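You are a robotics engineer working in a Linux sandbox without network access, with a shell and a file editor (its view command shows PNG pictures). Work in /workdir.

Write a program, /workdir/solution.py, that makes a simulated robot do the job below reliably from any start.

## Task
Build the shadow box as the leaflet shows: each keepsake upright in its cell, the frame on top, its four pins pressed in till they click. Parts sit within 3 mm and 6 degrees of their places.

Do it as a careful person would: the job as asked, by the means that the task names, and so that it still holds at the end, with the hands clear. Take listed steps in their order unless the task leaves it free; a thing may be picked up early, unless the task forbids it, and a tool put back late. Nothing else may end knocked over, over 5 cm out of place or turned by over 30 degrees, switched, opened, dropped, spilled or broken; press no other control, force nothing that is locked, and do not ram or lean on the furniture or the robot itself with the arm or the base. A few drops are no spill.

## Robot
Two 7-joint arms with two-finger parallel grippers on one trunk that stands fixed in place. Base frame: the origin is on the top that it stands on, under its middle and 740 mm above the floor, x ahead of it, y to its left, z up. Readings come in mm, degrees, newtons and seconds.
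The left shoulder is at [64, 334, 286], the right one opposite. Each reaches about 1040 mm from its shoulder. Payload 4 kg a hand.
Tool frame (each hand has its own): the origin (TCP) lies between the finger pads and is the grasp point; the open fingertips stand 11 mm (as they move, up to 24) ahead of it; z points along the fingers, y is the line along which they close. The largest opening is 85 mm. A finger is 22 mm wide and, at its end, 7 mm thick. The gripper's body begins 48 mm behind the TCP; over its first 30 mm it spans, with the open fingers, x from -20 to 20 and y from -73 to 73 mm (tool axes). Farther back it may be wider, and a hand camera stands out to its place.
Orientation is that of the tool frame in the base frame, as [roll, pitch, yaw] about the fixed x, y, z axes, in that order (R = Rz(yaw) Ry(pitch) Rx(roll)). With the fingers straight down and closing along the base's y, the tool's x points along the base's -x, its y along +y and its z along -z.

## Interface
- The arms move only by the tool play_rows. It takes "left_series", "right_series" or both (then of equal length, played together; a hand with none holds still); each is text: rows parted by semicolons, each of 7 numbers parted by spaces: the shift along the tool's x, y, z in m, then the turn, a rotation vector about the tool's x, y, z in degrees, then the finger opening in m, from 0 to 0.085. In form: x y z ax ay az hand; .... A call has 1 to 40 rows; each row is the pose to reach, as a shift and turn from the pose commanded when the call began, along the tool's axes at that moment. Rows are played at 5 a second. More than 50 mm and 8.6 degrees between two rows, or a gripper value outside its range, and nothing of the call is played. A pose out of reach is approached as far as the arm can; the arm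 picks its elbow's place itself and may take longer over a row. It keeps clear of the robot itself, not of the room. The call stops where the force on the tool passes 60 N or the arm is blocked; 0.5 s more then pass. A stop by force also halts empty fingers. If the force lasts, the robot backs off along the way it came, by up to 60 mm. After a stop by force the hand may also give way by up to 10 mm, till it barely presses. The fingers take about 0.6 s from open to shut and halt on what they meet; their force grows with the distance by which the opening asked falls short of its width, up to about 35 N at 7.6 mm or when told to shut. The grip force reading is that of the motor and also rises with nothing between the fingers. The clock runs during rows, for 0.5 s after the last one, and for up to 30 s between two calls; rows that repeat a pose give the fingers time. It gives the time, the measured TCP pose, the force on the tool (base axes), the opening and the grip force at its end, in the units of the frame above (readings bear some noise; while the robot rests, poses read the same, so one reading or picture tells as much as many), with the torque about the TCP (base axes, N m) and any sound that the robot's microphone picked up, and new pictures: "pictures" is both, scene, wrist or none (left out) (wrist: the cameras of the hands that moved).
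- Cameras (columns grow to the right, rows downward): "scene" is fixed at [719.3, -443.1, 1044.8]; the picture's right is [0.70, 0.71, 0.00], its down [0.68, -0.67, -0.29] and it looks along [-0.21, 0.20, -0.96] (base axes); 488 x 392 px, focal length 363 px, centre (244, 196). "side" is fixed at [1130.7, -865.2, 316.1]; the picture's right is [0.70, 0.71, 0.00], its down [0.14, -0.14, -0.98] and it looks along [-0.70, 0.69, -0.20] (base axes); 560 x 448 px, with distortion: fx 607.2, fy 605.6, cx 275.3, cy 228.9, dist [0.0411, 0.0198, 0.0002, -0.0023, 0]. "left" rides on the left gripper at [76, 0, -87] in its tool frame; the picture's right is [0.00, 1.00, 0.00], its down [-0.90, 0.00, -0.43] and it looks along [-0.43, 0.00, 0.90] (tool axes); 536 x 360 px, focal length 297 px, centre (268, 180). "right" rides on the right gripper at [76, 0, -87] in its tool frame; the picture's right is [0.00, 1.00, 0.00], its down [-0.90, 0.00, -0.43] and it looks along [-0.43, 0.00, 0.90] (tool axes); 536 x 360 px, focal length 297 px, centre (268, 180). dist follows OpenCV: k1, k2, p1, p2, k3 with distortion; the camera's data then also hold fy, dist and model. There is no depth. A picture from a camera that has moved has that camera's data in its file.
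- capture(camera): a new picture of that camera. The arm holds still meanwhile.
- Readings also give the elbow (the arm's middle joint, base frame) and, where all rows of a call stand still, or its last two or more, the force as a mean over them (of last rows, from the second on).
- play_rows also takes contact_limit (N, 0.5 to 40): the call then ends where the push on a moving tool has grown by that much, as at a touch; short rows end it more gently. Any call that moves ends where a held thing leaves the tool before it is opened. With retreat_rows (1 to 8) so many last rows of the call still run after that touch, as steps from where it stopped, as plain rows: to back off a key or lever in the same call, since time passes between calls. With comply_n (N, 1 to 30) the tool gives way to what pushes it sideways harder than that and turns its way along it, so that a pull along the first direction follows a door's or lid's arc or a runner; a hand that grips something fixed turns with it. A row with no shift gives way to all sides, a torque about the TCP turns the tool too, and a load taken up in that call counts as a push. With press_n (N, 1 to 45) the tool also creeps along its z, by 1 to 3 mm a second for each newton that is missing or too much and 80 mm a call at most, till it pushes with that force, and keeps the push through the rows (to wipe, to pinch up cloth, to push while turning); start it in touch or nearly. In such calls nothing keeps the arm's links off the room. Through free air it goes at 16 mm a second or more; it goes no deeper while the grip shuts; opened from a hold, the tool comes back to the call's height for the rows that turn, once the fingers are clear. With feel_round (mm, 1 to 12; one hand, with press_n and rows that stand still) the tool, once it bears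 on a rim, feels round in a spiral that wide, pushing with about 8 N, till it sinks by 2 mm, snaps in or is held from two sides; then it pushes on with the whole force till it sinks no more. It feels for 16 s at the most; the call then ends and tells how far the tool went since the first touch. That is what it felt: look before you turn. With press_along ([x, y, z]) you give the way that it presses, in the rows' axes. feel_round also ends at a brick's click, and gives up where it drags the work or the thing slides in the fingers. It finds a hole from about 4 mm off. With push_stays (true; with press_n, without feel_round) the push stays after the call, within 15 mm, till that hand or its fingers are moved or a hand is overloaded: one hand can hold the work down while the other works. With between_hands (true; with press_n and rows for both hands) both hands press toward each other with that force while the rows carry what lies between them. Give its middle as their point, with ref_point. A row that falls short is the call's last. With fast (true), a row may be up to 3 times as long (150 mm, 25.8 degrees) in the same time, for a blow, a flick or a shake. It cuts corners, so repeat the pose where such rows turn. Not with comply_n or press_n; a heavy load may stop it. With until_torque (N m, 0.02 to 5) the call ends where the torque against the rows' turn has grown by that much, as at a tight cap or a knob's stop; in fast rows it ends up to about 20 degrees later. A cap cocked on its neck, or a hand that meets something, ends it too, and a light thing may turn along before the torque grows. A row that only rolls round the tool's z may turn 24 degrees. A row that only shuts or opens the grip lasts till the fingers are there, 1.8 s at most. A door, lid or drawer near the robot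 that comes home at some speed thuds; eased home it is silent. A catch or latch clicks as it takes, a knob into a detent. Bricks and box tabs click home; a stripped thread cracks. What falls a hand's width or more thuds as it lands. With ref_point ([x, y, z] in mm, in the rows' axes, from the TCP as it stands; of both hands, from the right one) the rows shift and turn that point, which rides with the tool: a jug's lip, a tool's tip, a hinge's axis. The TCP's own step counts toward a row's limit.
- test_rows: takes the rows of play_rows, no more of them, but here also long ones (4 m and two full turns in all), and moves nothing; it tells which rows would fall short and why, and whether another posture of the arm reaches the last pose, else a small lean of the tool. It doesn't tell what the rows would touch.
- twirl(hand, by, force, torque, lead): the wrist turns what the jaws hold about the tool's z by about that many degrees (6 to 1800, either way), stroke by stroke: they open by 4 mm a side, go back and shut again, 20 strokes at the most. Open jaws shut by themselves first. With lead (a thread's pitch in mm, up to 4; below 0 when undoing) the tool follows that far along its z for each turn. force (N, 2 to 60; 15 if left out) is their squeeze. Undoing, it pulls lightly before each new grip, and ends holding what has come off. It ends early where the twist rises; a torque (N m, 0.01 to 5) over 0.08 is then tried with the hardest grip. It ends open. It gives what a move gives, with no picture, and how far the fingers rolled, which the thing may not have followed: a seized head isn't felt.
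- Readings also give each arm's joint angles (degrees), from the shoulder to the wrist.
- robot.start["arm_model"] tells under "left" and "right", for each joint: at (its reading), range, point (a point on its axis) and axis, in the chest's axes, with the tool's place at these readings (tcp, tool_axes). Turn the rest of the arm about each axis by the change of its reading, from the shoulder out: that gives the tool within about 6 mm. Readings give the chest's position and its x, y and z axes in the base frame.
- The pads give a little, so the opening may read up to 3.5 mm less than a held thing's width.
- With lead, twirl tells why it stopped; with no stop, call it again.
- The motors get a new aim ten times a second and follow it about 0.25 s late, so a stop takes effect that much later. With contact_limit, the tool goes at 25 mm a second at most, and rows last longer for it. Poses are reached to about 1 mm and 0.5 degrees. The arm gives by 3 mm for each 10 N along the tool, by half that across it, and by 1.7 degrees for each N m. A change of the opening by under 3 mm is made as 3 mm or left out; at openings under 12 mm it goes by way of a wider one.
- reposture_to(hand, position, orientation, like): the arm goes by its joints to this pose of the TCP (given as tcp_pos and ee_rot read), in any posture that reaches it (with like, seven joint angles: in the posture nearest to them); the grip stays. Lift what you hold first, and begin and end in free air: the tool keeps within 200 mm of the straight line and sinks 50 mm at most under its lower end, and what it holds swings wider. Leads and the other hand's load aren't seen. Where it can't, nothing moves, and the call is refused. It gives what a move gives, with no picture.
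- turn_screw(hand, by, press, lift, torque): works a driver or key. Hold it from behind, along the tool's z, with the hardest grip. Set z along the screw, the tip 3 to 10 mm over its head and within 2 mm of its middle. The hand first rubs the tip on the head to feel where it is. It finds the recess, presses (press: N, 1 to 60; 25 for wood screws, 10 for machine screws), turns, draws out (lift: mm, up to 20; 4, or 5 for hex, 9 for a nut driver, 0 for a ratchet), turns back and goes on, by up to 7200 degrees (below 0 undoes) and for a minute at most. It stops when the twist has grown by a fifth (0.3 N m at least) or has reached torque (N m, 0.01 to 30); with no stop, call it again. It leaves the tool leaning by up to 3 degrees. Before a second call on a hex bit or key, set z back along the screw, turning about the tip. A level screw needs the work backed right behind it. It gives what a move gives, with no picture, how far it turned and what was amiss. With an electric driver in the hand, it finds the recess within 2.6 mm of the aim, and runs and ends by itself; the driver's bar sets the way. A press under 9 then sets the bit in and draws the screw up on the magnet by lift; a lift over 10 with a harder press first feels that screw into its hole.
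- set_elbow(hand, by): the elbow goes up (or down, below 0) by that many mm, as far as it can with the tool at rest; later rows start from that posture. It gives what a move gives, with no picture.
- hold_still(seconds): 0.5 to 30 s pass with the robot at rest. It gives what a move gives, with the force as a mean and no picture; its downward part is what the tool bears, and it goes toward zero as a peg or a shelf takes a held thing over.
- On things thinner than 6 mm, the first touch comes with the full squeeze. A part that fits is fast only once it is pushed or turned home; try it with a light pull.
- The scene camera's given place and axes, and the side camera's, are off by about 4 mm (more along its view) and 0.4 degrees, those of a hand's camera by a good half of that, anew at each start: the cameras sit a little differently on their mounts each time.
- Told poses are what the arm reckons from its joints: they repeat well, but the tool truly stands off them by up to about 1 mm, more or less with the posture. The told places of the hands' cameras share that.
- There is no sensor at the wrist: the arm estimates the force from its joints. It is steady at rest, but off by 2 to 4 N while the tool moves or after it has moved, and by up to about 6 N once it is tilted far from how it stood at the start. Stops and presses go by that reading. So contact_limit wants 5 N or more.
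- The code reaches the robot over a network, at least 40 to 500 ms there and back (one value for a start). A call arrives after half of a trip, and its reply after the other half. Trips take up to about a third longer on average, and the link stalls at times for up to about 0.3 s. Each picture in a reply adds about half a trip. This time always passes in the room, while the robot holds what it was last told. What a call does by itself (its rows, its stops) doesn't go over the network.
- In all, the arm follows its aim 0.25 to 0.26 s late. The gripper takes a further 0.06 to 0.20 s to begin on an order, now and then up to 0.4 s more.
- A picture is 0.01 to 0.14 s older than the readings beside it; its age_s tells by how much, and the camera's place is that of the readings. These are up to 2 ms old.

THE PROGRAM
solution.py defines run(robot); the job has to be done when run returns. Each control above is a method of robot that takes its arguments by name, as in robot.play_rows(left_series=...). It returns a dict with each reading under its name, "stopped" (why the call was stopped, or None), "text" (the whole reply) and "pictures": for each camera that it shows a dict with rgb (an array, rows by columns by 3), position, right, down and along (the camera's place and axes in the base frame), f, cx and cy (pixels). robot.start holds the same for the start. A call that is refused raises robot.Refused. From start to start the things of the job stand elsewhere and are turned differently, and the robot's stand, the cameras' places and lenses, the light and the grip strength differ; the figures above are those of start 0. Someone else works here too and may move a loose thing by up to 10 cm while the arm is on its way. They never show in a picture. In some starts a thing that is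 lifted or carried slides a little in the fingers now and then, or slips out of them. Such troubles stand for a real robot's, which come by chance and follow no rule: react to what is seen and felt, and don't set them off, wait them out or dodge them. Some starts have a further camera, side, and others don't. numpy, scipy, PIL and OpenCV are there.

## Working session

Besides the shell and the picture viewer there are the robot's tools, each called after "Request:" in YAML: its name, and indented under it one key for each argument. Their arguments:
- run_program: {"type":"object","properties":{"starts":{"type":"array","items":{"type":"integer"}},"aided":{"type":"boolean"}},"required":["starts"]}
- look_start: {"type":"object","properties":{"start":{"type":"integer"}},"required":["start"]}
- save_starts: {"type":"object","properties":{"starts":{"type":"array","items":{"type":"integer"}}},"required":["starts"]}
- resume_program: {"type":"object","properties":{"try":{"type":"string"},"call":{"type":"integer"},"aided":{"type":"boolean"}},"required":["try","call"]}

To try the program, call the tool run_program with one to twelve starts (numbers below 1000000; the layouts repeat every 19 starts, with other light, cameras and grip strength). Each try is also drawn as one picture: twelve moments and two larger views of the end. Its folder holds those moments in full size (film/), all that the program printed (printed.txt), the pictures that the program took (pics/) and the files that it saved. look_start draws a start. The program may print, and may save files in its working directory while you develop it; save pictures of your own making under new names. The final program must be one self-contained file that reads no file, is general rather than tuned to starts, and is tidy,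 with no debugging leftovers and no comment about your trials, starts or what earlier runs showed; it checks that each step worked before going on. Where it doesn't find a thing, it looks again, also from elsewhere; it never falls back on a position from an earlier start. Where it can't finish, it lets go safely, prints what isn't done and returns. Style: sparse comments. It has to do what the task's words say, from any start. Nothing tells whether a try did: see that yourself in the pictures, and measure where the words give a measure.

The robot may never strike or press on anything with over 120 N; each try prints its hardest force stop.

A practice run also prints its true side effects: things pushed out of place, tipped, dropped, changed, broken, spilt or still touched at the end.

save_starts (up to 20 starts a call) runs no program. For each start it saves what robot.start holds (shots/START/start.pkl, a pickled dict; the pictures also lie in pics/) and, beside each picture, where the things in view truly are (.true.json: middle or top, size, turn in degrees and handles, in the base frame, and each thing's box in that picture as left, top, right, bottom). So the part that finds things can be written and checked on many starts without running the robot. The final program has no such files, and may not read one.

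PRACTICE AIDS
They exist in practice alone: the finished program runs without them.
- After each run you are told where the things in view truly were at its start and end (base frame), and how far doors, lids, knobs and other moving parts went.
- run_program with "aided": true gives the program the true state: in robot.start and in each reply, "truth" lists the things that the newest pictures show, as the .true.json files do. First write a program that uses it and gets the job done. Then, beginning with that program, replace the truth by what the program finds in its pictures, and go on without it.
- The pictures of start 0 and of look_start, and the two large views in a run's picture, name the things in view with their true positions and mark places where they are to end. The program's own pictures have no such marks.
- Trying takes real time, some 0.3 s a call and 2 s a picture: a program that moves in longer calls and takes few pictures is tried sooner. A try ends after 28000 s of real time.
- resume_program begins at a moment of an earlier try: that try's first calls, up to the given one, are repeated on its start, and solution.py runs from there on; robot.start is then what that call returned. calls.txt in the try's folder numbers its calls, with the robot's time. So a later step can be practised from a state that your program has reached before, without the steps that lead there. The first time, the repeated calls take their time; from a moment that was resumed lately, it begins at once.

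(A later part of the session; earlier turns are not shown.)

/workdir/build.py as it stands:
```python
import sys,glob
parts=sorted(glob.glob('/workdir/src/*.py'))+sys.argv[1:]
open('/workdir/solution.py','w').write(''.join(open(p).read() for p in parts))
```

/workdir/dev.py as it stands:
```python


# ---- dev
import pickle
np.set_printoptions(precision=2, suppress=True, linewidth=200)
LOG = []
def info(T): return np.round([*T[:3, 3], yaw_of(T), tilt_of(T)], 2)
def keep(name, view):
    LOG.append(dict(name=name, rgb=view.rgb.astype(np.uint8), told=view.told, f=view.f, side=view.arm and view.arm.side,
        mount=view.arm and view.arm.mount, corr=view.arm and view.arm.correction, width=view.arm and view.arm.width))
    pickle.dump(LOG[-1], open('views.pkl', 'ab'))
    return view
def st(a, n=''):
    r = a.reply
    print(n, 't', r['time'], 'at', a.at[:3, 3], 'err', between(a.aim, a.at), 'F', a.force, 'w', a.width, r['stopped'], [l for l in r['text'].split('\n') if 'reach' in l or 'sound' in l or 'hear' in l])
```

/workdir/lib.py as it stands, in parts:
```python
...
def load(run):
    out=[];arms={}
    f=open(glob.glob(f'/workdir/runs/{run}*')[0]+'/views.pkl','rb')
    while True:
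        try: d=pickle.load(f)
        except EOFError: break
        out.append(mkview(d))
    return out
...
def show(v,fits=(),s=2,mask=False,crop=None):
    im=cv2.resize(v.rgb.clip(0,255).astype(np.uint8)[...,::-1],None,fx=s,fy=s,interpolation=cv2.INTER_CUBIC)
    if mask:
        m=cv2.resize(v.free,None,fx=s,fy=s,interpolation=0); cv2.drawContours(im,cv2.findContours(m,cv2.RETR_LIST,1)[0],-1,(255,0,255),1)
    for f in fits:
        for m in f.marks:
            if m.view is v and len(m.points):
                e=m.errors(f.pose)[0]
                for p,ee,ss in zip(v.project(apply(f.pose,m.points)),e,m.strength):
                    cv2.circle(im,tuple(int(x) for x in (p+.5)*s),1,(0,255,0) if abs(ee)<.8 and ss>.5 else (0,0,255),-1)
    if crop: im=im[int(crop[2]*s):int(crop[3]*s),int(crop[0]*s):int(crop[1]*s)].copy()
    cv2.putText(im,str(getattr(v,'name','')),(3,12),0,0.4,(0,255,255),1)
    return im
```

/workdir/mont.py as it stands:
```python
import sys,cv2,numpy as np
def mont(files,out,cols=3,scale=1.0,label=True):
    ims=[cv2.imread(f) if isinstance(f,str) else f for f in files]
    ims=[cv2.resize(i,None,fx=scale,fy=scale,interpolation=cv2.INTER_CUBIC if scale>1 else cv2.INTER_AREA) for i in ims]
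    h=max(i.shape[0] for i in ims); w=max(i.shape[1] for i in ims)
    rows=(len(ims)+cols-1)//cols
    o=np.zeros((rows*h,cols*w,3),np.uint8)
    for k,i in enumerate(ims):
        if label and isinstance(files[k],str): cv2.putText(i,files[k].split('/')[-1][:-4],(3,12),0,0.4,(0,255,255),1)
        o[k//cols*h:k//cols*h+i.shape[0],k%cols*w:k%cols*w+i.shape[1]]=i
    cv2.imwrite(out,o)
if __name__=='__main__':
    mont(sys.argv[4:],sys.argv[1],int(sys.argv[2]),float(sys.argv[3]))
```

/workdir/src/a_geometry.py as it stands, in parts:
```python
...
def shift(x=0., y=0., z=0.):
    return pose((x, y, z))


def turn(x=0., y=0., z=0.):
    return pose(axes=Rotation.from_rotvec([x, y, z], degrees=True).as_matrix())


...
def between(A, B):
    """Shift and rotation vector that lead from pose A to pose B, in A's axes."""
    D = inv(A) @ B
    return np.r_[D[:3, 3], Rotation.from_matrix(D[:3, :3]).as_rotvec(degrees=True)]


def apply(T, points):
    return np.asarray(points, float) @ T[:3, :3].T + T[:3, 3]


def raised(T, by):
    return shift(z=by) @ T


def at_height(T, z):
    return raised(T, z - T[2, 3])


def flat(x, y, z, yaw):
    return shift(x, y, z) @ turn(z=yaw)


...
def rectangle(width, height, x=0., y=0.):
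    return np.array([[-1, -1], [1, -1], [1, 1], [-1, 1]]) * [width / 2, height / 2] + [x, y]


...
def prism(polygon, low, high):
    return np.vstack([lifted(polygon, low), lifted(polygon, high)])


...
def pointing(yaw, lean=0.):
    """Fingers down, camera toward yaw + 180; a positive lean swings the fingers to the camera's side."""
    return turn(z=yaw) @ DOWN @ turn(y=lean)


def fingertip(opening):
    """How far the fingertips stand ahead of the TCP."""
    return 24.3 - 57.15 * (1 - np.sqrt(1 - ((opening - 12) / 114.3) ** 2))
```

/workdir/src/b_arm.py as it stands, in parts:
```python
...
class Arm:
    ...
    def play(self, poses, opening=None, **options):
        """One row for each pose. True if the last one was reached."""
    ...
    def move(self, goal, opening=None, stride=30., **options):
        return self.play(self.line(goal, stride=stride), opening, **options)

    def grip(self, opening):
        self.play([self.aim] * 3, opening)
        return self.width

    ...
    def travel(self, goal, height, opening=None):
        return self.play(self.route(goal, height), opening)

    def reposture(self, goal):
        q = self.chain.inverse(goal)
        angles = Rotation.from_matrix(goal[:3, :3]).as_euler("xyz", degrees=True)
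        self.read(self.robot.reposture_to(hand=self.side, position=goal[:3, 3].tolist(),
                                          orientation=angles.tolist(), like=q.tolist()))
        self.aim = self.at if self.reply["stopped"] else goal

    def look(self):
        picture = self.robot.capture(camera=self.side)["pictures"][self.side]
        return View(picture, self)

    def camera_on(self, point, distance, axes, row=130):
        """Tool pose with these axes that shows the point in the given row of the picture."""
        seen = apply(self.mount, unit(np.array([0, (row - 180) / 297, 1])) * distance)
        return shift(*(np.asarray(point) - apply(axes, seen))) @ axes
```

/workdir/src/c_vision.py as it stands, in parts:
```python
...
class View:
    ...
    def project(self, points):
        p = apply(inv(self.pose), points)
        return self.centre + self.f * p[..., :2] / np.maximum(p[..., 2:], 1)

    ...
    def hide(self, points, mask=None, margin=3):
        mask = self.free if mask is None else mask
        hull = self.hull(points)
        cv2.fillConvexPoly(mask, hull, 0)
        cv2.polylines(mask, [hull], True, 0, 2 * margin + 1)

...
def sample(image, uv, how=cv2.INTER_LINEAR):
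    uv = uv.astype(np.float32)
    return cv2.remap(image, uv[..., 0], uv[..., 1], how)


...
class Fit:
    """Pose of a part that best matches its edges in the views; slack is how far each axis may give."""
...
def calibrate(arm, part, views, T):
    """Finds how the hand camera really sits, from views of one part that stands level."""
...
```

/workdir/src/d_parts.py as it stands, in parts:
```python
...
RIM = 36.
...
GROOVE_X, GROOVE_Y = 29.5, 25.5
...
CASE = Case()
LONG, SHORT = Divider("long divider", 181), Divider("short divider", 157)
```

Request:
run_program:
  starts: [0]

```text
start 0: the program ran to its end; ended at 87 s after 50 calls; force stops 0; side effects: none; picture: runs/007_start0/film.png
truly, at the start (base frame, mm): keepsake case middle [508.0, -192.0, 18.0], turned 0.0 degrees; lighthouse tile middle [239.0, -167.0, 19.0], turned -72.0 degrees; star tile middle [349.0, -108.0, 17.0], turned -5.0 degrees; boat tile middle [150.0, -320.0, 17.0], turned 105.0 degrees; compass tile middle [163.0, -128.0, 17.0], turned -1.0 degrees; heart tile middle [333.0, -282.0, 18.0], turned 2.0 degrees; bottle tile middle [196.0, 47.0, 10.0], turned -98.0 degrees; house tile middle [242.0, -296.0, 18.0], turned -141.0 degrees; photo tile middle [333.0, -205.0, 17.0], turned -3.0 degrees; spool tile middle [130.0, -228.0, 20.0], turned -99.0 degrees; long divider middle [746.0, -340.0, 17.0], turned 0.0 degrees; short divider middle [746.0, -274.0, 17.0], turned 0.0 degrees; long divider middle [746.0, -307.0, 17.0], turned 0.0 degrees; short divider middle [746.0, -241.0, 17.0], turned 0.0 degrees; glazed frame middle [737.0, -95.0, 20.0], turned -7.0 degrees; corner pin middle [142.0, -74.0, 15.0], turned 168.0 degrees
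truly, at the end (base frame, mm): keepsake case middle [508.0, -192.0, 18.0], turned 0.0 degrees; lighthouse tile middle [239.0, -167.0, 19.0], turned -72.0 degrees; star tile middle [349.0, -108.0, 17.0], turned -5.0 degrees; boat tile middle [150.0, -320.0, 17.0], turned 105.0 degrees; compass tile middle [163.0, -128.0, 17.0], turned -1.0 degrees; heart tile middle [333.0, -282.0, 18.0], turned 2.0 degrees; bottle tile middle [196.0, 47.0, 10.0], turned -98.0 degrees; house tile middle [242.0, -296.0, 18.0], turned -141.0 degrees; photo tile middle [333.0, -205.0, 17.0], turned -3.0 degrees; spool tile middle [130.0, -228.0, 20.0], turned -99.0 degrees; long divider middle [746.0, -340.0, 17.0], turned 0.0 degrees; short divider middle [746.0, -274.0, 17.0], turned 0.0 degrees; long divider middle [746.0, -307.0, 17.0], turned 0.0 degrees; short divider middle [746.0, -241.0, 17.0], turned 0.0 degrees; glazed frame middle [737.0, -95.0, 20.0], turned -7.0 degrees; corner pin middle [142.0, -74.0, 15.0], turned 168.0 degrees

[ 0.48 -0.21  0.04  0.    0.    0.03] 1.0 [0.05 0.05 0.05 0.04 0.04 0.02]
[-0.96 -0.1   0.11 -0.02 -0.02  0.  ] 0.98630923 [0.05 0.05 0.07 0.04 0.04 0.04]
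touch t 46.5 at [ 509.1 -191.7   16.7] err [ 0.  0.  0.  0. -0.  0.] F [1.  1.5 1.9] w 85.3 stopped in row 22 (right hand): the force on the tool changed by as much as was asked; the commanded pose now lies on the row's line, as far along as the tool got []
still t 47.6 at [ 509.1 -191.7   16.8] err [ 0.   0.  -0.1  0.1 -0.   0. ] F [1.  1.2 1.4] w 85.3 None []
up t 48.6 at [ 508.7 -192.    46.9] err [-0.4  0.3 -0.2  0.1  0.1  0.1] F [ 1.7 -0.1 -0.3] w 85.3 None []
touch t 54.2 at [ 507.9 -192.5   25. ] err [ 0.  0.  0.  0.  0. -0.] F [0.  0.6 3.7] w 60.5 stopped in row 17 (right hand): the force on the tool changed by as much as was asked; the commanded pose now lies on the row's line, as far along as the tool got []
still t 55.4 at [ 507.9 -192.4   25. ] err [-0.  -0.1  0.   0.  -0.  -0.1] F [0.3 0.4 1.3] w 60.5 None []
up t 56.2 at [ 508.1 -192.4   55.1] err [ 0.2 -0.1 -0.1  0.1  0.1 -0.1] F [1.  1.5 0.5] w 60.1 None []
touch t 61.1 at [ 508.9 -191.8   28.6] err [ 0.  0.  0.  0.  0. -0.] F [2.9 1.4 1.1] w 40.3 stopped in row 14 (right hand): the force on the tool changed by as much as was asked; the commanded pose now lies on the row's line, as far along as the tool got []
still t 62.3 at [ 508.8 -191.9   28.6] err [-0.1  0.1  0.   0.   0.  -0. ] F [2.4 1.6 3.9] w 40.3 None []
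up t 63.3 at [ 507.8 -192.3   58.3] err [-1.1  0.5  0.3  0.   0.   0. ] F [0.4 0.8 0.8] w 40.0 None []
touch t 67.9 at [ 508.2 -192.1   30.1] err [-0.  0.  0.  0.  0. -0.] F [-0.2  1.3  1.6] w 20.5 stopped in row 13 (right hand): the force on the tool changed by as much as was asked; the commanded pose now lies on the row's line, as far along as the tool got []
still t 69.0 at [ 508.2 -192.1   30.1] err [-0.  0.  0.  0.  0. -0.] F [-0.4  1.2  1.7] w 20.5 None []
up t 70.0 at [ 507. -192.   60.] err [-1.2 -0.1  0.1  0.  -0.   0.1] F [ 1.9  0.  -1. ] w 20.2 None []
touch t 74.8 at [ 508.4 -191.8   29.9] err [ 0.  0.  0.  0.  0. -0.] F [ 0.6 -0.6  1.8] w 0.0 stopped in row 13 (right hand): the force on the tool changed by as much as was asked; the commanded pose now lies on the row's line, as far along as the tool got []
still t 75.9 at [ 508.3 -191.8   29.9] err [-0.1  0.   0.   0.   0.  -0. ] F [ 0.2 -0.6  3.4] w 0.0 None []
up t 76.9 at [ 507.6 -192.3   59.7] err [-0.8  0.5  0.2  0.1  0.1  0.1] F [ 1.  -0.1  1.1] w 0.0 None []
```

```bash
cd /workdir; cat runs/007_start0/printed.txt | head -18 | cut -c1-170
```

```text
[ 509.54 -190.27   32.61    0.19    0.14] 352.63263 0.98500735
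[ 480.93 -190.38   32.95    0.06    0.02] 169.0617 0.45446694
[ 549.78 -190.12   33.02    0.31    0.01] 160.0509 0.47352338
 t 24.6 at [ 483.2 -190.2  172.3] err [ 0.19  0.02 -0.72  0.12 -0.2  -0.1 ] F [3.1 1.3 0.7] w 85.3 None []
 t 28.1 at [ 510.2 -198.5  155.3] err [-0.25  0.74 -0.31 -0.1  -0.   -0.  ] F [1.7 1.  0.5] w 85.3 None []
 t 33.3 at [ 510.  -182.3  155.1] err [ 0.01 -0.38 -0.11 -0.   -0.    0.3 ] F [ 1.4 -0.4  0. ] w 85.3 None []
 t 35.8 at [ 476.5 -157.4   94.4] err [ 0.6   0.18  0.76 -0.13 -0.2   0.09] F [1.9 0.7 1.1] w 85.3 None []
 t 39.1 at [ 522.2 -185.9  136.3] err [ 0.19  0.3  -0.29  0.37  0.2  -0.1 ] F [0.  0.3 0.4] w 85.3 None []
[ 508.33 -192.01   33.37    0.1     0.12] [-0.94  0.85 -1.29  0.06  0.33  0.03]
[ 0.36  0.17  0.07  0.    0.01 -0.01] 1.0 [0.08 0.05 0.09 0.05 0.04 0.03]
[0.11 0.07 0.1  0.02 0.04 0.01] 1.0 [0.06 0.03 0.07 0.04 0.05 0.03]
[-0.35  0.18  0.08 -0.    0.02 -0.01] 1.0 [0.06 0.07 0.07 0.04 0.05 0.04]
[ 0.48 -0.21  0.04  0.    0.    0.03] 1.0 [0.05 0.05 0.05 0.04 0.04 0.02]
[-0.96 -0.1   0.11 -0.02 -0.02  0.  ] 0.98630923 [0.05 0.05 0.07 0.04 0.04 0.04]
touch t 46.5 at [ 509.1 -191.7   16.7] err [ 0.  0.  0.  0. -0.  0.] F [1.  1.5 1.9] w 85.3 stopped in row 22 (right hand): the force on the tool changed by as much as wa
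still t 47.6 at [ 509.1 -191.7   16.8] err [ 0.   0.  -0.1  0.1 -0.   0. ] F [1.  1.2 1.4] w 85.3 None []
up t 48.6 at [ 508.7 -192.    46.9] err [-0.4  0.3 -0.2  0.1  0.1  0.1] F [ 1.7 -0.1 -0.3] w 85.3 None []
touch t 54.2 at [ 507.9 -192.5   25. ] err [ 0.  0.  0.  0.  0. -0.] F [0.  0.6 3.7] w 60.5 stopped in row 17 (right hand): the force on the tool changed by as much as wa
```

```bash
cd /workdir
cat > t2.py <<'E'
from lib import *
V=load('007')
dv=[v for v in V if v.name=='div']
fits=[]
for part,y in ((LONG,-340),(LONG,-307),(SHORT,-274),(SHORT,-241)):
    f=Fit(part,dv[:3],flat(746,y,30,0),[5,5,1,1,.3,2],(5,3,2,2)); print(info(f.pose),f.share,f.doubt); fits.append(f)
    for v in dv: 
        f=Fit(part,[v],flat(746,y,30,0),[5,5,.1,.1,.1,2],(5,3,2,2)); print('   ',info(f.pose),f.share)
op=[v for v in V if v.name=='open']
mont([show(dv[0],fits,1.5,True),show(dv[3],fits,1.5,True)]+[show(v,[],1.5,True,(0,170,536,360)) for v in op[1:]],'v/a.png',2)
E
python3 t2.py
```

```text
[ 747.06 -339.74   25.7    -0.3     0.53] 0.95642316 [0.13 0.05 0.12 0.17 0.16 0.05]
    [ 745.38 -338.37   30.     -0.25    0.02] 0.93174803
    [ 744.94 -337.92   29.99   -0.21    0.06] 0.97060233
    [ 745.76 -339.61   30.01   -0.3     0.1 ] 0.914705
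    [ 748.86 -339.92   29.96   -0.23    0.1 ] 0.8609193
[ 747.2  -306.64   25.67   -0.24    0.2 ] 0.811907 [0.12 0.04 0.12 0.18 0.15 0.04]
    [ 745.62 -305.79   30.     -0.24    0.04] 0.78762573
    [ 745.06 -305.37   30.     -0.22    0.02] 0.9309305
    [ 745.78 -307.27   30.     -0.24    0.02] 0.7623649
    [ 743.21 -307.61   29.95   -0.26    0.08] 0.7576903
[ 747.67 -273.43   25.48   -0.22    0.19] 0.8393634 [0.11 0.04 0.13 0.18 0.17 0.04]
    [ 746.22 -273.5    30.     -0.2     0.01] 0.58606815
    [ 745.75 -272.78   30.     -0.25    0.  ] 0.9262373
    [ 746.26 -274.7    30.01   -0.28    0.05] 0.9193721
    [ 743.6  -275.19   29.95   -0.29    0.06] 0.8082396
[ 747.55 -240.12   25.59   -0.28    0.51] 0.9110537 [0.14 0.04 0.15 0.21 0.18 0.05]
    [ 746.1  -240.79   30.     -0.23    0.03] 0.87880456
    [ 746.   -240.15   30.     -0.27    0.04] 0.8184991
    [ 746.25 -242.13   30.     -0.24    0.01] 0.9967908
    [ 743.79 -242.94   29.93   -0.2     0.06] 0.9405941Traceback (most recent call last):
  File "/workdir/t2.py", line 10, in <module>
    mont([show(dv[0],fits,1.5,True),show(dv[3],fits,1.5,True)]+[show(v,[],1.5,True,(0,170,536,360)) for v in op[1:]],'v/a.png',2)
                                                                ~~~~^^^^^^^^^^^^^^^^^^^^^^^^^^^^^^^
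  File "/workdir/lib.py", line 28, in show
    cv2.putText(im,str(getattr(v,'name','')),(3,12),0,0.4,(0,255,255),1)
    ~~~~~~~~~~~^^^^^^^^^^^^^^^^^^^^^^^^^^^^^^^^^^^^^^^^^^^^^^^^^^^^^^^^^
cv2.error: OpenCV(4.12.0) :-1: error: (-5:Bad argument) in function 'putText'
> Overload resolution failed:
>  - Layout of the output array img is incompatible with cv::Mat
>  - Expected Ptr<cv::UMat> for argument 'img'
```

View /workdir/v/a.png

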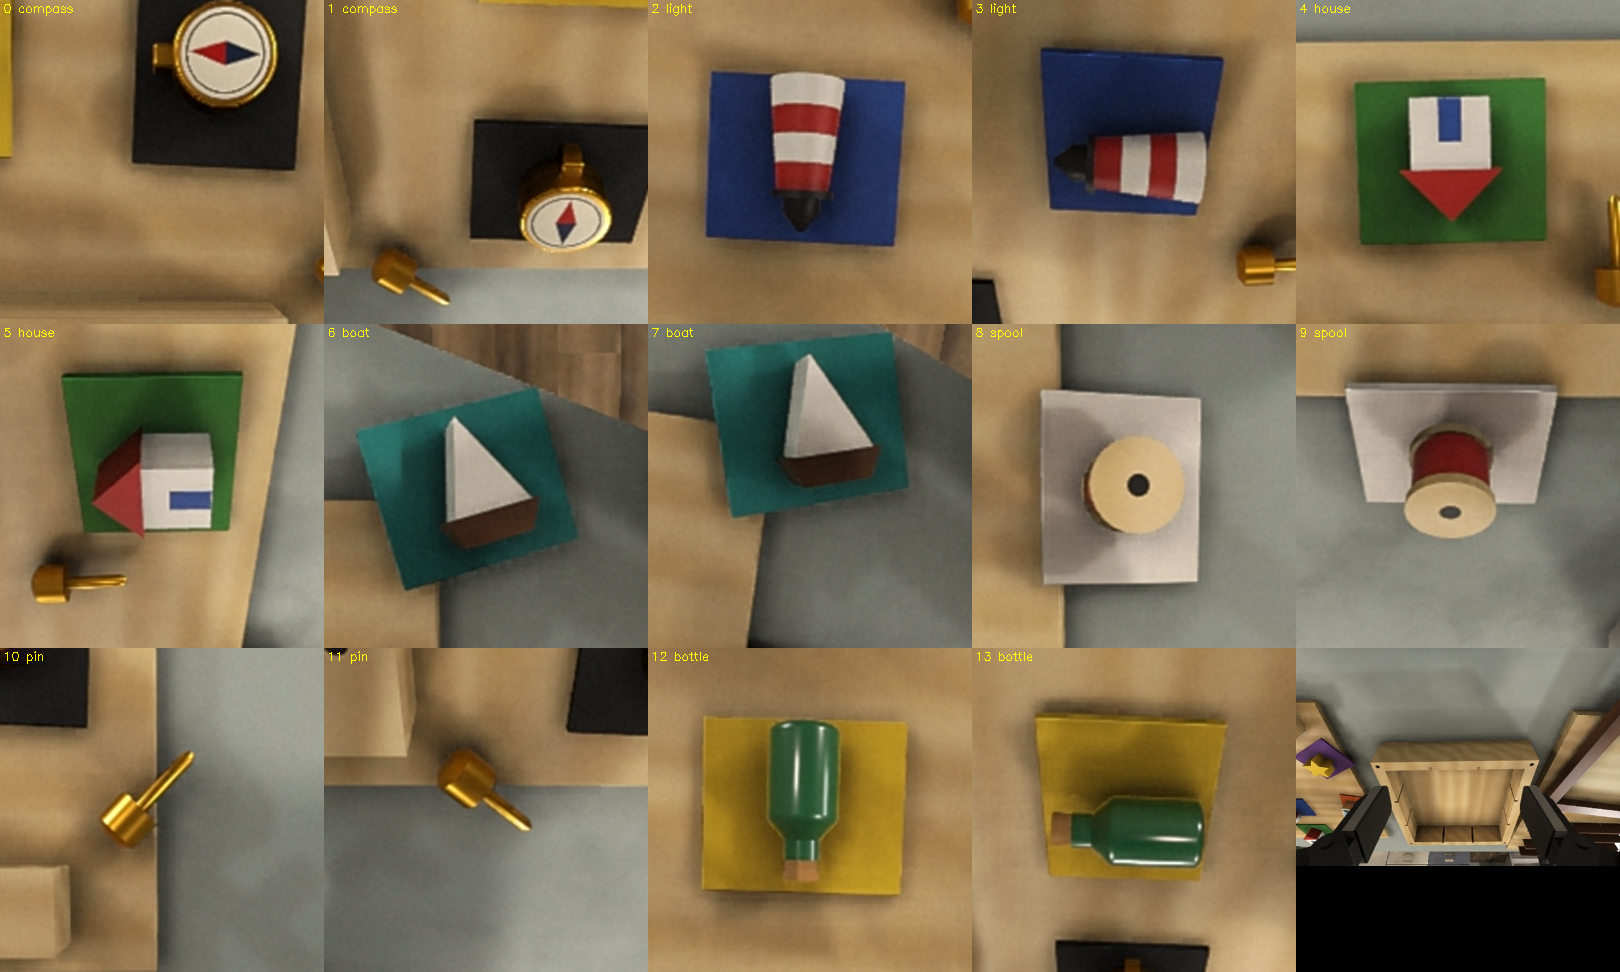

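```bash
cd /workdir; sed -i 's/interpolation=cv2.INTER_CUBIC)$/interpolation=cv2.INTER_CUBIC).copy()/' lib.py; sed -i "s/\.astype(np.uint8)\[...,::-1\],None/.astype(np.uint8)[...,::-1].copy(),None/" lib.py
cat > t2.py <<'E'
from lib import *
V=load('007')
arm=V[0].arm
for v in V: v.arm=arm
cv=[v for v in V if v.name=='cal']
case=calibrate(arm,CASE,cv,flat(509,-191,36,0)); print(info(case), between(np.eye(4), arm.correction))
for v in cv+V[:2]:
    f = Fit(CASE, [v], case, [3, 3, 1, .05, .05, 2]); print(between(case, f.pose), f.share)
dv=[v for v in V if v.name=='div']
fits=[]
for part,y in ((LONG,-340),(LONG,-307),(SHORT,-274),(SHORT,-241)):
    f=Fit(part,dv[:3],flat(746,y,30,0),[5,5,1,1,.3,2],(5,3,2,2)); print(info(f.pose),f.share,f.doubt); fits.append(f)
op=[v for v in V if v.name=='open']
mont([show(dv[0],fits,1.4,True,(0,0,536,360)),np.vstack([show(v,[],1.4,True,(0,180,536,360)) for v in op[2::2]])],'v/a.png',2)
E
python3 t2.py
```

```text
[ 508.33 -191.8    35.99    0.37    0.01] [-1.28  1.53 -3.76 -0.02  0.43 -0.2 ]
[ 0.08 -0.02  0.06  0.    0.01 -0.02] 1.0
[ 0.13 -0.01  0.09  0.    0.03  0.01] 1.0
[-0.18 -0.13  0.05  0.03  0.01 -0.01] 1.0
[ 0.13  0.16 -0.07  0.01 -0.    0.01] 1.0
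[-0.18  0.05 -0.08 -0.01 -0.03 -0.01] 0.9863219
[ 0.04 -0.06  0.36 -0.    0.   -0.01] 0.988546
[-0.42 -0.54 -0.08 -0.01 -0.03 -0.07] 0.9921218
[ 746.57 -339.68   28.39   -0.04    0.42] 0.976514 [0.13 0.05 0.12 0.16 0.16 0.05]
[ 746.56 -306.6    28.26    0.01    0.2 ] 0.8607588 [0.12 0.04 0.11 0.17 0.15 0.04]
[ 746.83 -273.39   27.98    0.02    0.29] 0.84071857 [0.11 0.04 0.12 0.17 0.17 0.04]
[ 746.57 -240.06   27.92   -0.03    0.65] 0.91085297 [0.13 0.04 0.15 0.2  0.18 0.05]Traceback (most recent call last):
  File "/workdir/t2.py", line 14, in <module>
    mont([show(dv[0],fits,1.4,True,(0,0,536,360)),np.vstack([show(v,[],1.4,True,(0,180,536,360)) for v in op[2::2]])],'v/a.png',2)
          ~~~~^^^^^^^^^^^^^^^^^^^^^^^^^^^^^^^^^^^
  File "/workdir/lib.py", line 28, in show
    cv2.putText(im,str(getattr(v,'name','')),(3,12),0,0.4,(0,255,255),1)
    ~~~~~~~~~~~^^^^^^^^^^^^^^^^^^^^^^^^^^^^^^^^^^^^^^^^^^^^^^^^^^^^^^^^^
cv2.error: OpenCV(4.12.0) :-1: error: (-5:Bad argument) in function 'putText'
> Overload resolution failed:
>  - Layout of the output array img is incompatible with cv::Mat
>  - Expected Ptr<cv::UMat> for argument 'img'
```

View /workdir/v/a.png

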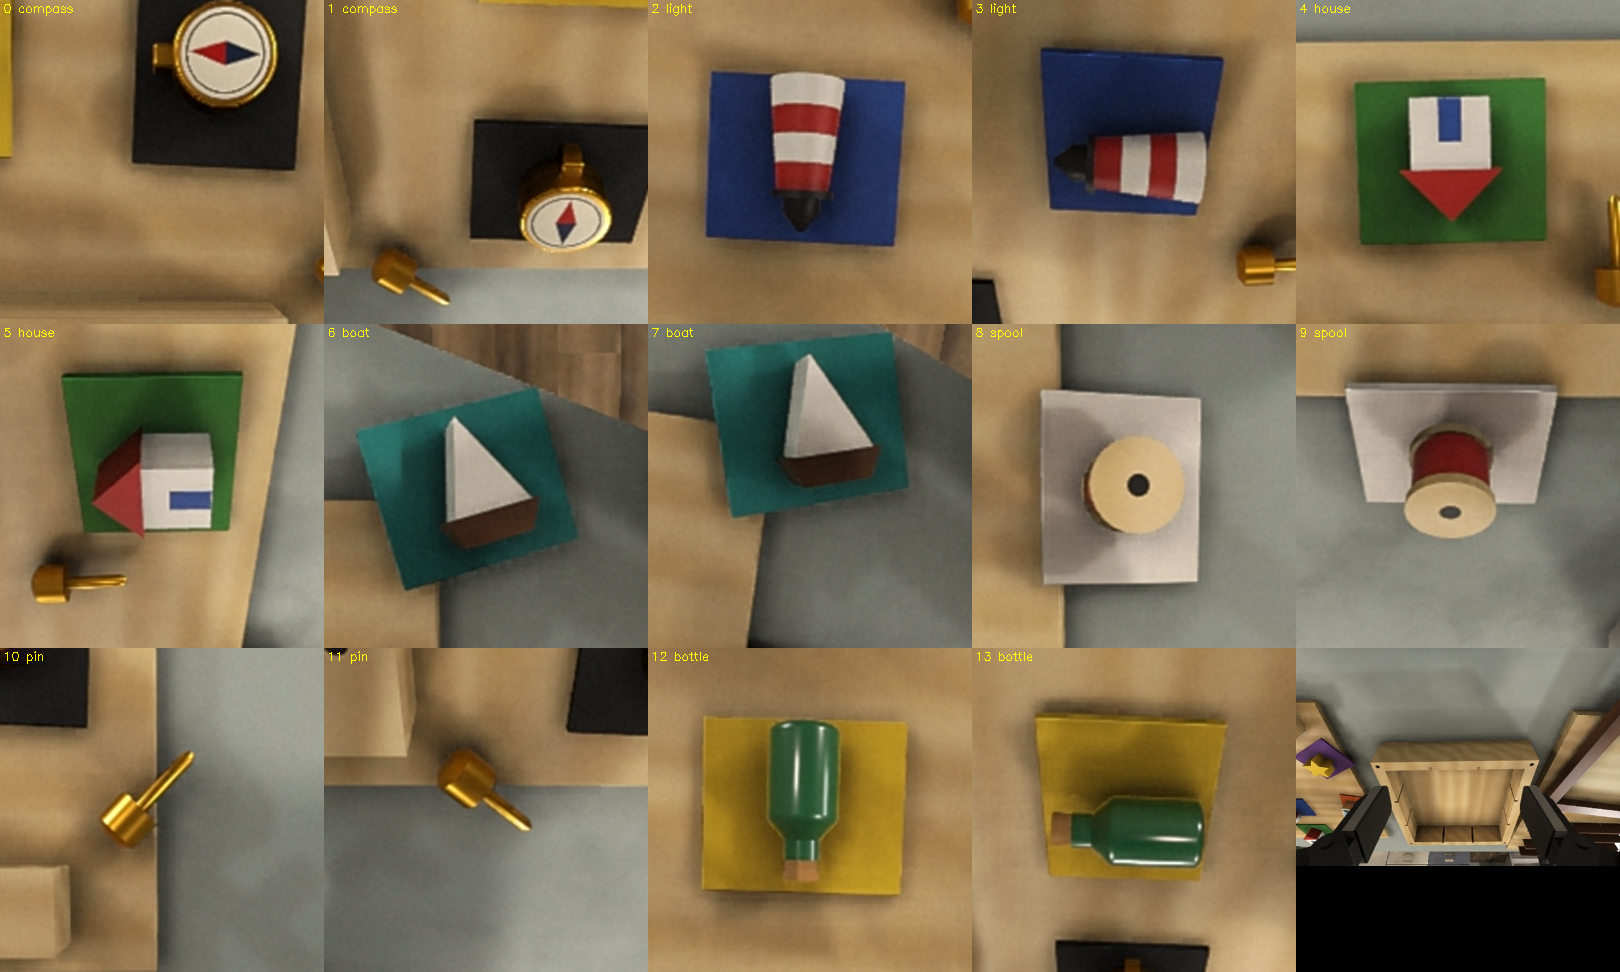

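```bash
cd /workdir; rm v/a.png; sed -n 17,30p lib.py; python3 - <<'E'
from lib import *
V=load('007'); v=V[0]; print(v.rgb.shape,v.rgb.dtype,v.rgb.flags)
im=cv2.resize(v.rgb.clip(0,255).astype(np.uint8)[...,::-1].copy(),None,fx=1.4,fy=1.4); print(im.shape,im.dtype,im.flags.c_contiguous)
E
```

```text
def show(v,fits=(),s=2,mask=False,crop=None):
    im=cv2.resize(v.rgb.clip(0,255).astype(np.uint8)[...,::-1].copy(),None,fx=s,fy=s,interpolation=cv2.INTER_CUBIC).copy()
    if mask:
        m=cv2.resize(v.free,None,fx=s,fy=s,interpolation=0); cv2.drawContours(im,cv2.findContours(m,cv2.RETR_LIST,1)[0],-1,(255,0,255),1)
    for f in fits:
        for m in f.marks:
            if m.view is v and len(m.points):
                e=m.errors(f.pose)[0]
                for p,ee,ss in zip(v.project(apply(f.pose,m.points)),e,m.strength):
                    cv2.circle(im,tuple(int(x) for x in (p+.5)*s),1,(0,255,0) if abs(ee)<.8 and ss>.5 else (0,0,255),-1)
    if crop: im=im[int(crop[2]*s):int(crop[3]*s),int(crop[0]*s):int(crop[1]*s)].copy()
    cv2.putText(im,str(getattr(v,'name','')),(3,12),0,0.4,(0,255,255),1)
    return im
(360, 536, 3) float32   C_CONTIGUOUS : True
  F_CONTIGUOUS : False
  OWNDATA : True
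  WRITEABLE : True
  ALIGNED : True
  WRITEBACKIFCOPY : False

(504, 750, 3) uint8 True
```

```bash
cd /workdir; sed -i 's/im\[int(crop\[2\]\*s):int(crop\[3\]\*s),int(crop\[0\]\*s):int(crop\[1\]\*s)\]/im[int(crop[1]*s):int(crop[3]*s),int(crop[0]*s):int(crop[2]*s)]/' lib.py; python3 t2.py | tail -1
```

```text
[ 746.57 -240.06   27.92   -0.03    0.65] 0.91085297 [0.13 0.04 0.15 0.2  0.18 0.05]
```

View /workdir/v/a.png

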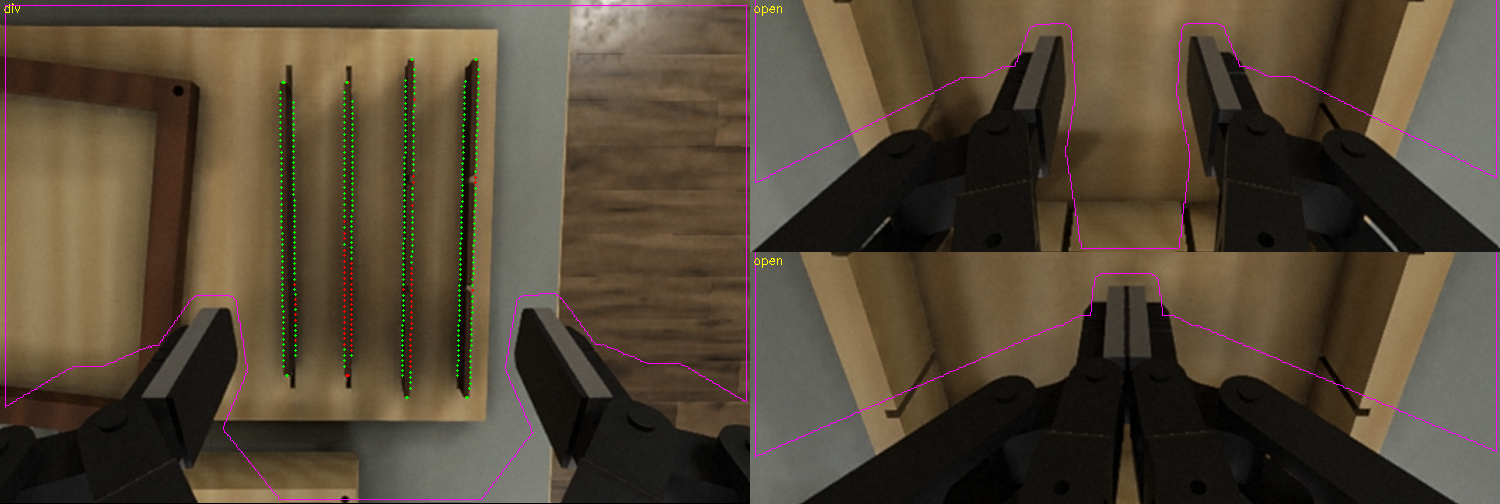

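```bash
cd /workdir; cat > exp.py <<'E'
def touch(R, x, y, z0, name):
    R.travel(shift(x, y, z0 + 24) @ pointing(180), 100, 0)
    R.move(at_height(R.aim, 20), stride=1.5, contact_limit=6); print(name, 'height', R.at[2, 3] - 24.1, R.force)
    R.move(raised(R.aim, 30))
def run(robot):
    L, R = Arm(robot, 'left'), Arm(robot, 'right')
    L.move(at_height(L.aim, 380)); L.reposture(shift(330, 300, 380) @ pointing(180))
    R.reposture(shift(500, -250, 330) @ pointing(180))
    case = flat(508, -192, RIM, 0)
    cv = []
    for yaw, lean, d in ((180, 10, 240), (270, 0, 220), (90, 0, 220), (200, -15, 200)):
        R.travel(R.camera_on(case[:3, 3], d, pointing(yaw, lean), 140), 0); cv.append(keep('cal', R.look()))
    case = calibrate(R, CASE, cv, case); print(info(case), between(np.eye(4), R.correction))
    R.travel(shift(500, -400, 300) @ pointing(90, -50), 0)
    L.travel(shift(450, -100, 300) @ pointing(90), 380, 30)
    R.move(R.camera_on((450, -100, 330), 200, pointing(90, -60), 130)); st(R); keep('finger', R.look()); pickle.dump(L.at, open('Lat.pkl', 'wb'))
    L.move(shift(450, -100, 300) @ pointing(180), 30); keep('finger', R.look()); pickle.dump(L.at, open('Lat.pkl', 'ab'))
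    R.move(shift(500, -400, 300) @ pointing(90, -50))
    L.travel(shift(330, 300, 380) @ pointing(180), 380, 85)
    R.travel(shift(500, -250, 250) @ pointing(180), 0)
    touch(R, 508, -192 - 81, 50, 'rim')
    touch(R, 700, -100, 40, 'glass')
    touch(R, 270, -52, 40, 'holder')
    for part, y, slot in ((LONG, -307, shift(0, -GROOVE_Y)), (LONG, -340, shift(0, GROOVE_Y)), (SHORT, -274, shift(-GROOVE_X) @ turn(z=90)), (SHORT, -241, shift(GROOVE_X) @ turn(z=90))):
        D = flat(746, y, 30, 0)
        R.travel(R.camera_on(D[:3, 3], 190, pointing(180, 20), 160), 100, 85); v = keep('div', R.look())
        f = Fit(part, [v], D, [5, 5, .1, .1, .1, 2], (5, 3, 2, 2)); D = f.pose; print(info(D), f.share)
        G = shift(5, 0, -11) @ pointing(180, 20) @ shift(z=-24)
        R.travel(raised(D @ G, 25), 0, 16); R.move(D @ G, stride=6); st(R, 'at')
        R.grip(0); st(R, 'gripped')
        held = inv(R.at) @ D
        R.move(raised(R.aim, 50), stride=6); st(R, 'lifted')
        if part is SHORT: slot = slot @ turn(z=180)
        target = case @ slot @ shift(z=26)
        R.travel(target @ shift(-10, 0, 6) @ inv(held), 100); v = keep('hover', R.look())
        part.shows = 26
        f = Fit(part, [v], v.tool @ held, [3, .5, .3, .1, .2, .3], (5, 3, 2, 2)); print('in hand', between(v.tool @ held, f.pose), f.share); held = inv(v.tool) @ f.pose
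        part.shows = 18
        v.hide(apply(f.pose, prism(rectangle(part.length, 3), -26, 0)))
        f = Fit(CASE, [v], case, [3, 3, 1, .05, .05, 2]); print('case', between(case, f.pose), f.share); case = f.pose
        target = case @ slot @ shift(z=26)
        R.move(raised(target, 2) @ inv(held), stride=4); st(R, 'over'); print('off', between(target, R.at @ held))
        keep('over', R.look())
        base = target @ shift(z=-1.5)
        R.move(base @ inv(held), stride=1); st(R, 'pressed'); print('off', between(target, R.at @ held))
        if R.force[2] > 3:
            R.play([base @ shift(0.4 * np.cos(a / 2), (0.4 + a / 25) * np.sin(a)) @ inv(held) for a in np.arange(24) * np.pi / 4] + [base @ inv(held)]); st(R, 'wiggled'); print('off', between(target, R.at @ held))
        R.move(target @ shift(z=-31) @ inv(held), stride=2, contact_limit=10); st(R, 'down'); print('off', between(target, R.at @ held))
        keep('down', R.look())
        R.grip(16); R.move(raised(R.aim, 60), stride=10)
    R.travel(R.camera_on(case[:3, 3], 200, pointing(180, 10), 140), 0, 85); keep('end', R.look())
E
python3 build.py dev.py exp.py
```

```text
(no output)
```

Request:
run_program:
  starts: [0]

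```text
start 0: the program ran to its end; ended at 197 s after 95 calls; force stops 0; side effects: none; picture: runs/008_start0/film.png
truly, at the start (base frame, mm): keepsake case middle [508.0, -192.0, 18.0], turned 0.0 degrees; lighthouse tile middle [239.0, -167.0, 19.0], turned -72.0 degrees; star tile middle [349.0, -108.0, 17.0], turned -5.0 degrees; boat tile middle [150.0, -320.0, 17.0], turned 105.0 degrees; compass tile middle [163.0, -128.0, 17.0], turned -1.0 degrees; heart tile middle [333.0, -282.0, 18.0], turned 2.0 degrees; bottle tile middle [196.0, 47.0, 10.0], turned -98.0 degrees; house tile middle [242.0, -296.0, 18.0], turned -141.0 degrees; photo tile middle [333.0, -205.0, 17.0], turned -3.0 degrees; spool tile middle [130.0, -228.0, 20.0], turned -99.0 degrees; long divider middle [746.0, -340.0, 17.0], turned 0.0 degrees; short divider middle [746.0, -274.0, 17.0], turned 0.0 degrees; long divider middle [746.0, -307.0, 17.0], turned 0.0 degrees; short divider middle [746.0, -241.0, 17.0], turned 0.0 degrees; glazed frame middle [737.0, -95.0, 20.0], turned -7.0 degrees; corner pin middle [142.0, -74.0, 15.0], turned 168.0 degrees
truly, at the end (base frame, mm): keepsake case middle [511.0, -192.0, 18.0], turned 0.0 degrees; lighthouse tile middle [239.0, -167.0, 19.0], turned -72.0 degrees; star tile middle [349.0, -108.0, 17.0], turned -5.0 degrees; boat tile middle [150.0, -320.0, 17.0], turned 105.0 degrees; compass tile middle [163.0, -128.0, 17.0], turned -1.0 degrees; heart tile middle [333.0, -282.0, 18.0], turned 2.0 degrees; bottle tile middle [196.0, 47.0, 10.0], turned -98.0 degrees; house tile middle [242.0, -296.0, 18.0], turned -141.0 degrees; photo tile middle [333.0, -205.0, 17.0], turned -3.0 degrees; spool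 tile middle [130.0, -228.0, 20.0], turned -99.0 degrees; long divider middle [511.0, -166.0, 19.0], turned 0.0 degrees; short divider middle [480.0, -193.0, 42.0], turned -90.0 degrees; long divider middle [511.0, -225.0, 34.0], turned -5.0 degrees; short divider middle [525.0, -190.0, 48.0], turned -90.0 degrees; glazed frame middle [737.0, -93.0, 20.0], turned -7.0 degrees; corner pin middle [141.0, -77.0, 15.0], turned -106.0 degrees

at t 145.2 at [ 742.6 -273.5   39.3] err [-0.95  0.48  2.05 -0.04 -0.3   0.12] F [1.6 0.8 0. ] w 15.8 None []
gripped t 146.7 at [ 742.6 -273.5   39.5] err [-0.88  0.48  1.87 -0.04 -0.3   0.12] F [1.8 0.8 0.3] w 2.9 None []
lifted t 149.1 at [ 743.1 -273.1   90.1] err [-0.21  0.08  1.47 -0.04 -0.3   0.12] F [ 0.6  1.1 -0.5] w 2.9 None []
in hand [ 0.09 -0.2   0.02 -0.   -0.   -0.11] 0.7561452
case [ 1.65  0.07 -0.01  0.06  0.02 -0.24] 0.99224806
over t 154.4 at [ 481.8 -188.9   72.2] err [ 0.02 -0.29  1.21 -0.34 -0.34 -0.08] F [0.9 3.6 1.4] w 2.9 None []
off [ 0.37  0.23  0.85 -0.35  0.34 -0.04]
pressed t 155.9 at [ 482.1 -188.5   71.9] err [ 0.72 -0.59 -1.94 -0.31  0.06  0.11] F [0.  2.7 7.7] w 2.9 None []
off [ 0.03  0.53  0.57 -0.25 -0.06 -0.21]
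wiggled t 161.4 at [ 481.9 -188.3   71.7] err [ 0.46 -0.39 -1.82 -0.21 -0.04  0.11] F [-0.5  2.1  4.8] w 2.9 None []
off [-0.18  0.35  0.37 -0.16  0.04 -0.17]
down t 162.8 at [ 482.  -188.2   71.7] err [ 0. -0. -0.  0.  0.  0.] F [0.9 0.9 1.4] w 2.9 stopped in row 4 (right hand): the force on the tool changed by as much as was asked; the commanded pose now lies on the row's line, as far along as the tool got []
off [-0.25  0.48  0.38  0.03 -0.16 -0.2 ]
[ 743.87 -239.87   30.     -0.14    0.  ] 0.83732307
at t 172.8 at [ 740.5 -239.3   38.9] err [-1.06 -0.56  2.44  0.35 -0.6   0.15] F [ 1.   1.2 -0.4] w 15.8 None []
gripped t 174.4 at [ 740.5 -239.2   39.2] err [-0.96 -0.66  2.16  0.11 -0.2  -0.04] F [1.1 0.9 1.6] w 2.9 None []
lifted t 176.8 at [ 740.9 -239.8   89.8] err [-0.38 -0.06  1.73  0.11 -0.2  -0.04] F [1.3 1.  0.8] w 2.9 None []
in hand [ 2.39  0.92  0.01 -0.   -0.01 -0.17] 0.6439577
case [-0.01 -0.1  -0.19  0.    0.02  0.06] 1.0
over t 182.1 at [ 541.5 -180.9   81.2] err [-2.   -1.05 -9.63 -0.16  0.26  0.29] F [-0.4  6.6 19. ] w 3.2 None []
off [-5.11  0.97 10.41 -0.05 -0.26 -0.33]
pressed t 183.6 at [ 541.6 -182.1   81.4] err [  0.38  -1.14 -12.7    0.01   0.16   0.1 ] F [-1.9  4.3 25.3] w 2.9 None []
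off [-3.92  1.1  10.6   0.05 -0.16 -0.1 ]
wiggled t 189.2 at [ 542.2 -183.3   81.2] err [  1.44  -1.73 -12.11   0.01  -0.14   0.1 ] F [-2.1  2.5 26.8] w 3.2 None []
off [-2.77  1.69 10.37  0.05  0.14 -0.09]
down t 190.5 at [ 541.8 -183.1   81.4] err [ 0.  0. -0.  0.  0.  0.] F [-0.2  1.5  1.8] w 2.9 stopped in row 4 (right hand): the force on the tool changed by as much as was asked; the commanded pose now lies on the row's line, as far along as the tool got []
off [-2.94  1.28 10.59  0.05 -0.06 -0.19]
```

```bash
cd /workdir; cat runs/008_start0/printed.txt | head -42 | cut -c1-150
```

```text
[ 508.14 -191.72   35.96    0.3     0.01] [-1.66  1.56 -3.77 -0.01  0.45 -0.14]
 t 41.3 at [ 449.9 -181.   400.5] err [-0.16  0.18 -0.15 -0.09  0.   -0.05] F [ 0.9  2.1 -1.6] w 85.3 None []
rim height 6.199999999999999 [0.8 1.4 1. ]
glass height 15.399999999999999 [0.8 0.4 1.7]
holder height 30.9 [-0.1  1.6  1.3]
[ 745.73 -306.14   29.97   -0.08    0.  ] 0.55942416
at t 89.7 at [ 741.5 -307.2   42.3] err [-0.69  1.07 -1.08  0.03 -0.2   0.2 ] F [1.2 0.4 1.1] w 15.8 None []
gripped t 91.8 at [ 742.3 -307.2   42.6] err [ 0.16  1.07 -1.09  0.13 -0.1   0.2 ] F [0.7 1.6 1.8] w 2.9 None []
lifted t 94.2 at [ 741.7 -307.7   92.5] err [-0.43  1.57 -1.2   0.03 -0.1   0.2 ] F [ 0.5 -0.6 -0.3] w 2.9 None []
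in hand [-0.62 -0.76 -0.07  0.    0.03 -0.16] 0.9420108
case [ 0.53 -0.04 -0.4  -0.01  0.02 -0.03] 1.0
over t 97.9 at [ 505.8 -218.1   76.4] err [-0.14  0.51 -0.21 -0.11 -0.11  0.02] F [ 0.4 -0.4  0.2] w 2.9 None []
off [-0.22 -0.53  2.14 -0.09  0.11 -0.05]
pressed t 99.4 at [ 506.5 -218.7   75. ] err [ 1.23  1.11 -1.95 -0.01  0.79  0.02] F [-0.6  1.   3.9] w 2.9 None []
off [ 0.67 -1.11  0.79 -0.   -0.79 -0.02]
wiggled t 104.9 at [ 506.5 -218.4   75. ] err [ 1.23  0.81 -1.94 -0.14  0.69  0.11] F [1.  2.2 4.3] w 2.9 None []
off [ 0.65 -0.84  0.78 -0.09 -0.69 -0.15]
down t 107.6 at [ 505.4 -218.7   61.8] err [-0. -0. -0.  0.  0. -0.] F [-0.4  2.1  1.5] w 2.9 stopped in row 10 (right hand): the force on the tool ch
off [ -0.51  -1.13 -12.44  -0.09  -0.39  -0.05]
[ 745.78 -339.56   29.97   -0.05    0.  ] 0.73857176
at t 117.2 at [ 742.3 -339.1   40.1] err [-0.74 -0.45  1.24  0.05 -0.5   0.14] F [0.5 1.1 1.2] w 15.5 None []
gripped t 119.5 at [ 742.6 -339.6   40.2] err [-0.42  0.05  1.25  0.15 -0.4   0.14] F [0.3 0.1 3.1] w 2.9 None []
lifted t 121.8 at [ 742.6 -339.8   89.7] err [-0.6   0.25  1.72  0.05 -0.5   0.14] F [ 0.8  0.2 -0.8] w 2.9 None []
in hand [-0.87  0.25 -0.05  0.    0.02 -0.08] 0.98
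case [ 0.97 -0.15  0.28 -0.01 -0.    0.19] 1.0
over t 125.9 at [ 508.  -166.6   73.9] err [ 0.73 -0.11  0.49  0.11 -0.51  0.28] F [ 0.5 -0.2 -0.2] w 2.9 None []
off [ 0.77  0.13  1.76  0.2   0.51 -0.22]
pressed t 127.4 at [ 507.5 -166.2   71.8] err [ 0.73 -0.52 -0.99  0.08 -0.01  0.37] F [-1.7  1.2  4.6] w 2.9 None []
off [ 0.36  0.53 -0.32  0.2   0.01 -0.32]
wiggled t 133.0 at [ 507.4 -167.    70.2] err [ 0.1   0.29  0.48  0.11 -0.41  0.28] F [2.3 2.7 0.6] w 2.9 None []
off [ 0.18 -0.26 -1.93  0.2   0.41 -0.22]
down t 136.6 at [ 508.  -166.5   41.9] err [ 1.08 -0.21 -0.44  0.11 -0.11  0.27] F [-1.8  1.   3. ] w 2.9 None []
off [  0.85   0.24 -30.22   0.2    0.11  -0.22]
[ 746.   -273.02   30.     -0.07    0.  ] 0.67271227
at t 145.2 at [ 742.6 -273.5   39.3] err [-0.95  0.48  2.05 -0.04 -0.3   0.12] F [1.6 0.8 0. ] w 15.8 None []
gripped t 146.7 at [ 742.6 -273.5   39.5] err [-0.88  0.48  1.87 -0.04 -0.3   0.12] F [1.8 0.8 0.3] w 2.9 None []
lifted t 149.1 at [ 743.1 -273.1   90.1] err [-0.21  0.08  1.47 -0.04 -0.3   0.12] F [ 0.6  1.1 -0.5] w 2.9 None []
in hand [ 0.09 -0.2   0.02 -0.   -0.   -0.11] 0.7561452
case [ 1.65  0.07 -0.01  0.06  0.02 -0.24] 0.99224806
over t 154.4 at [ 481.8 -188.9   72.2] err [ 0.02 -0.29  1.21 -0.34 -0.34 -0.08] F [0.9 3.6 1.4] w 2.9 None []
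off [ 0.37  0.23  0.85 -0.35  0.34 -0.04]
pressed t 155.9 at [ 482.1 -188.5   71.9] err [ 0.72 -0.59 -1.94 -0.31  0.06  0.11] F [0.  2.7 7.7] w 2.9 None []
```

```bash
cd /workdir
sed -n 20,32p runs/008_start0/calls.txt; cat > t3.py <<'E'
from lib import *
V=load('008')
f=open('runs/008_start0/Lat.pkl','rb'); La=[pickle.load(f),pickle.load(f)]
ims=[]
for k,(v,T) in enumerate(zip([v for v in V if v.name=='finger'],La)):
    res=6
    a,z=np.meshgrid((np.arange(120*res)+.5)/res-60,(np.arange(110*res)+.5)/res-80)
    P=np.dstack([0*a,a,z]) if k==0 else np.dstack([a,0*a-18,z])
    im=(sample(v.rgb,v.project(apply(T,P)),cv2.INTER_CUBIC).clip(0,255)/255)**.6*255
    im=im.astype(np.uint8)[...,::-1].copy()
    for i in range(0,120,5):
        for j in range(0,110,5): cv2.circle(im,(i*res,j*res),3 if (i,j)==(60,80) else 1 if i%10==0 and j%10==0 else 0,(0,255,255),-1)
    ims.append(im)
mont(ims,'v/a.png',2)
o=[v for v in V if v.name in('hover','over')]
mont([show(v,[],1.4) for v in o[:2]],'v/b.png',2)
E
python3 t3.py
```

```text
20 57.0 s play_rows
21 58.7 s play_rows
22 65.9 s play_rows
23 66.8 s play_rows
24 69.5 s play_rows
25 74.2 s play_rows
26 75.1 s play_rows
27 78.9 s play_rows
28 81.2 s play_rows
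29 81.9 s play_rows
30 86.2 s play_rows
31 86.3 s capture
32 88.0 s play_rows
```

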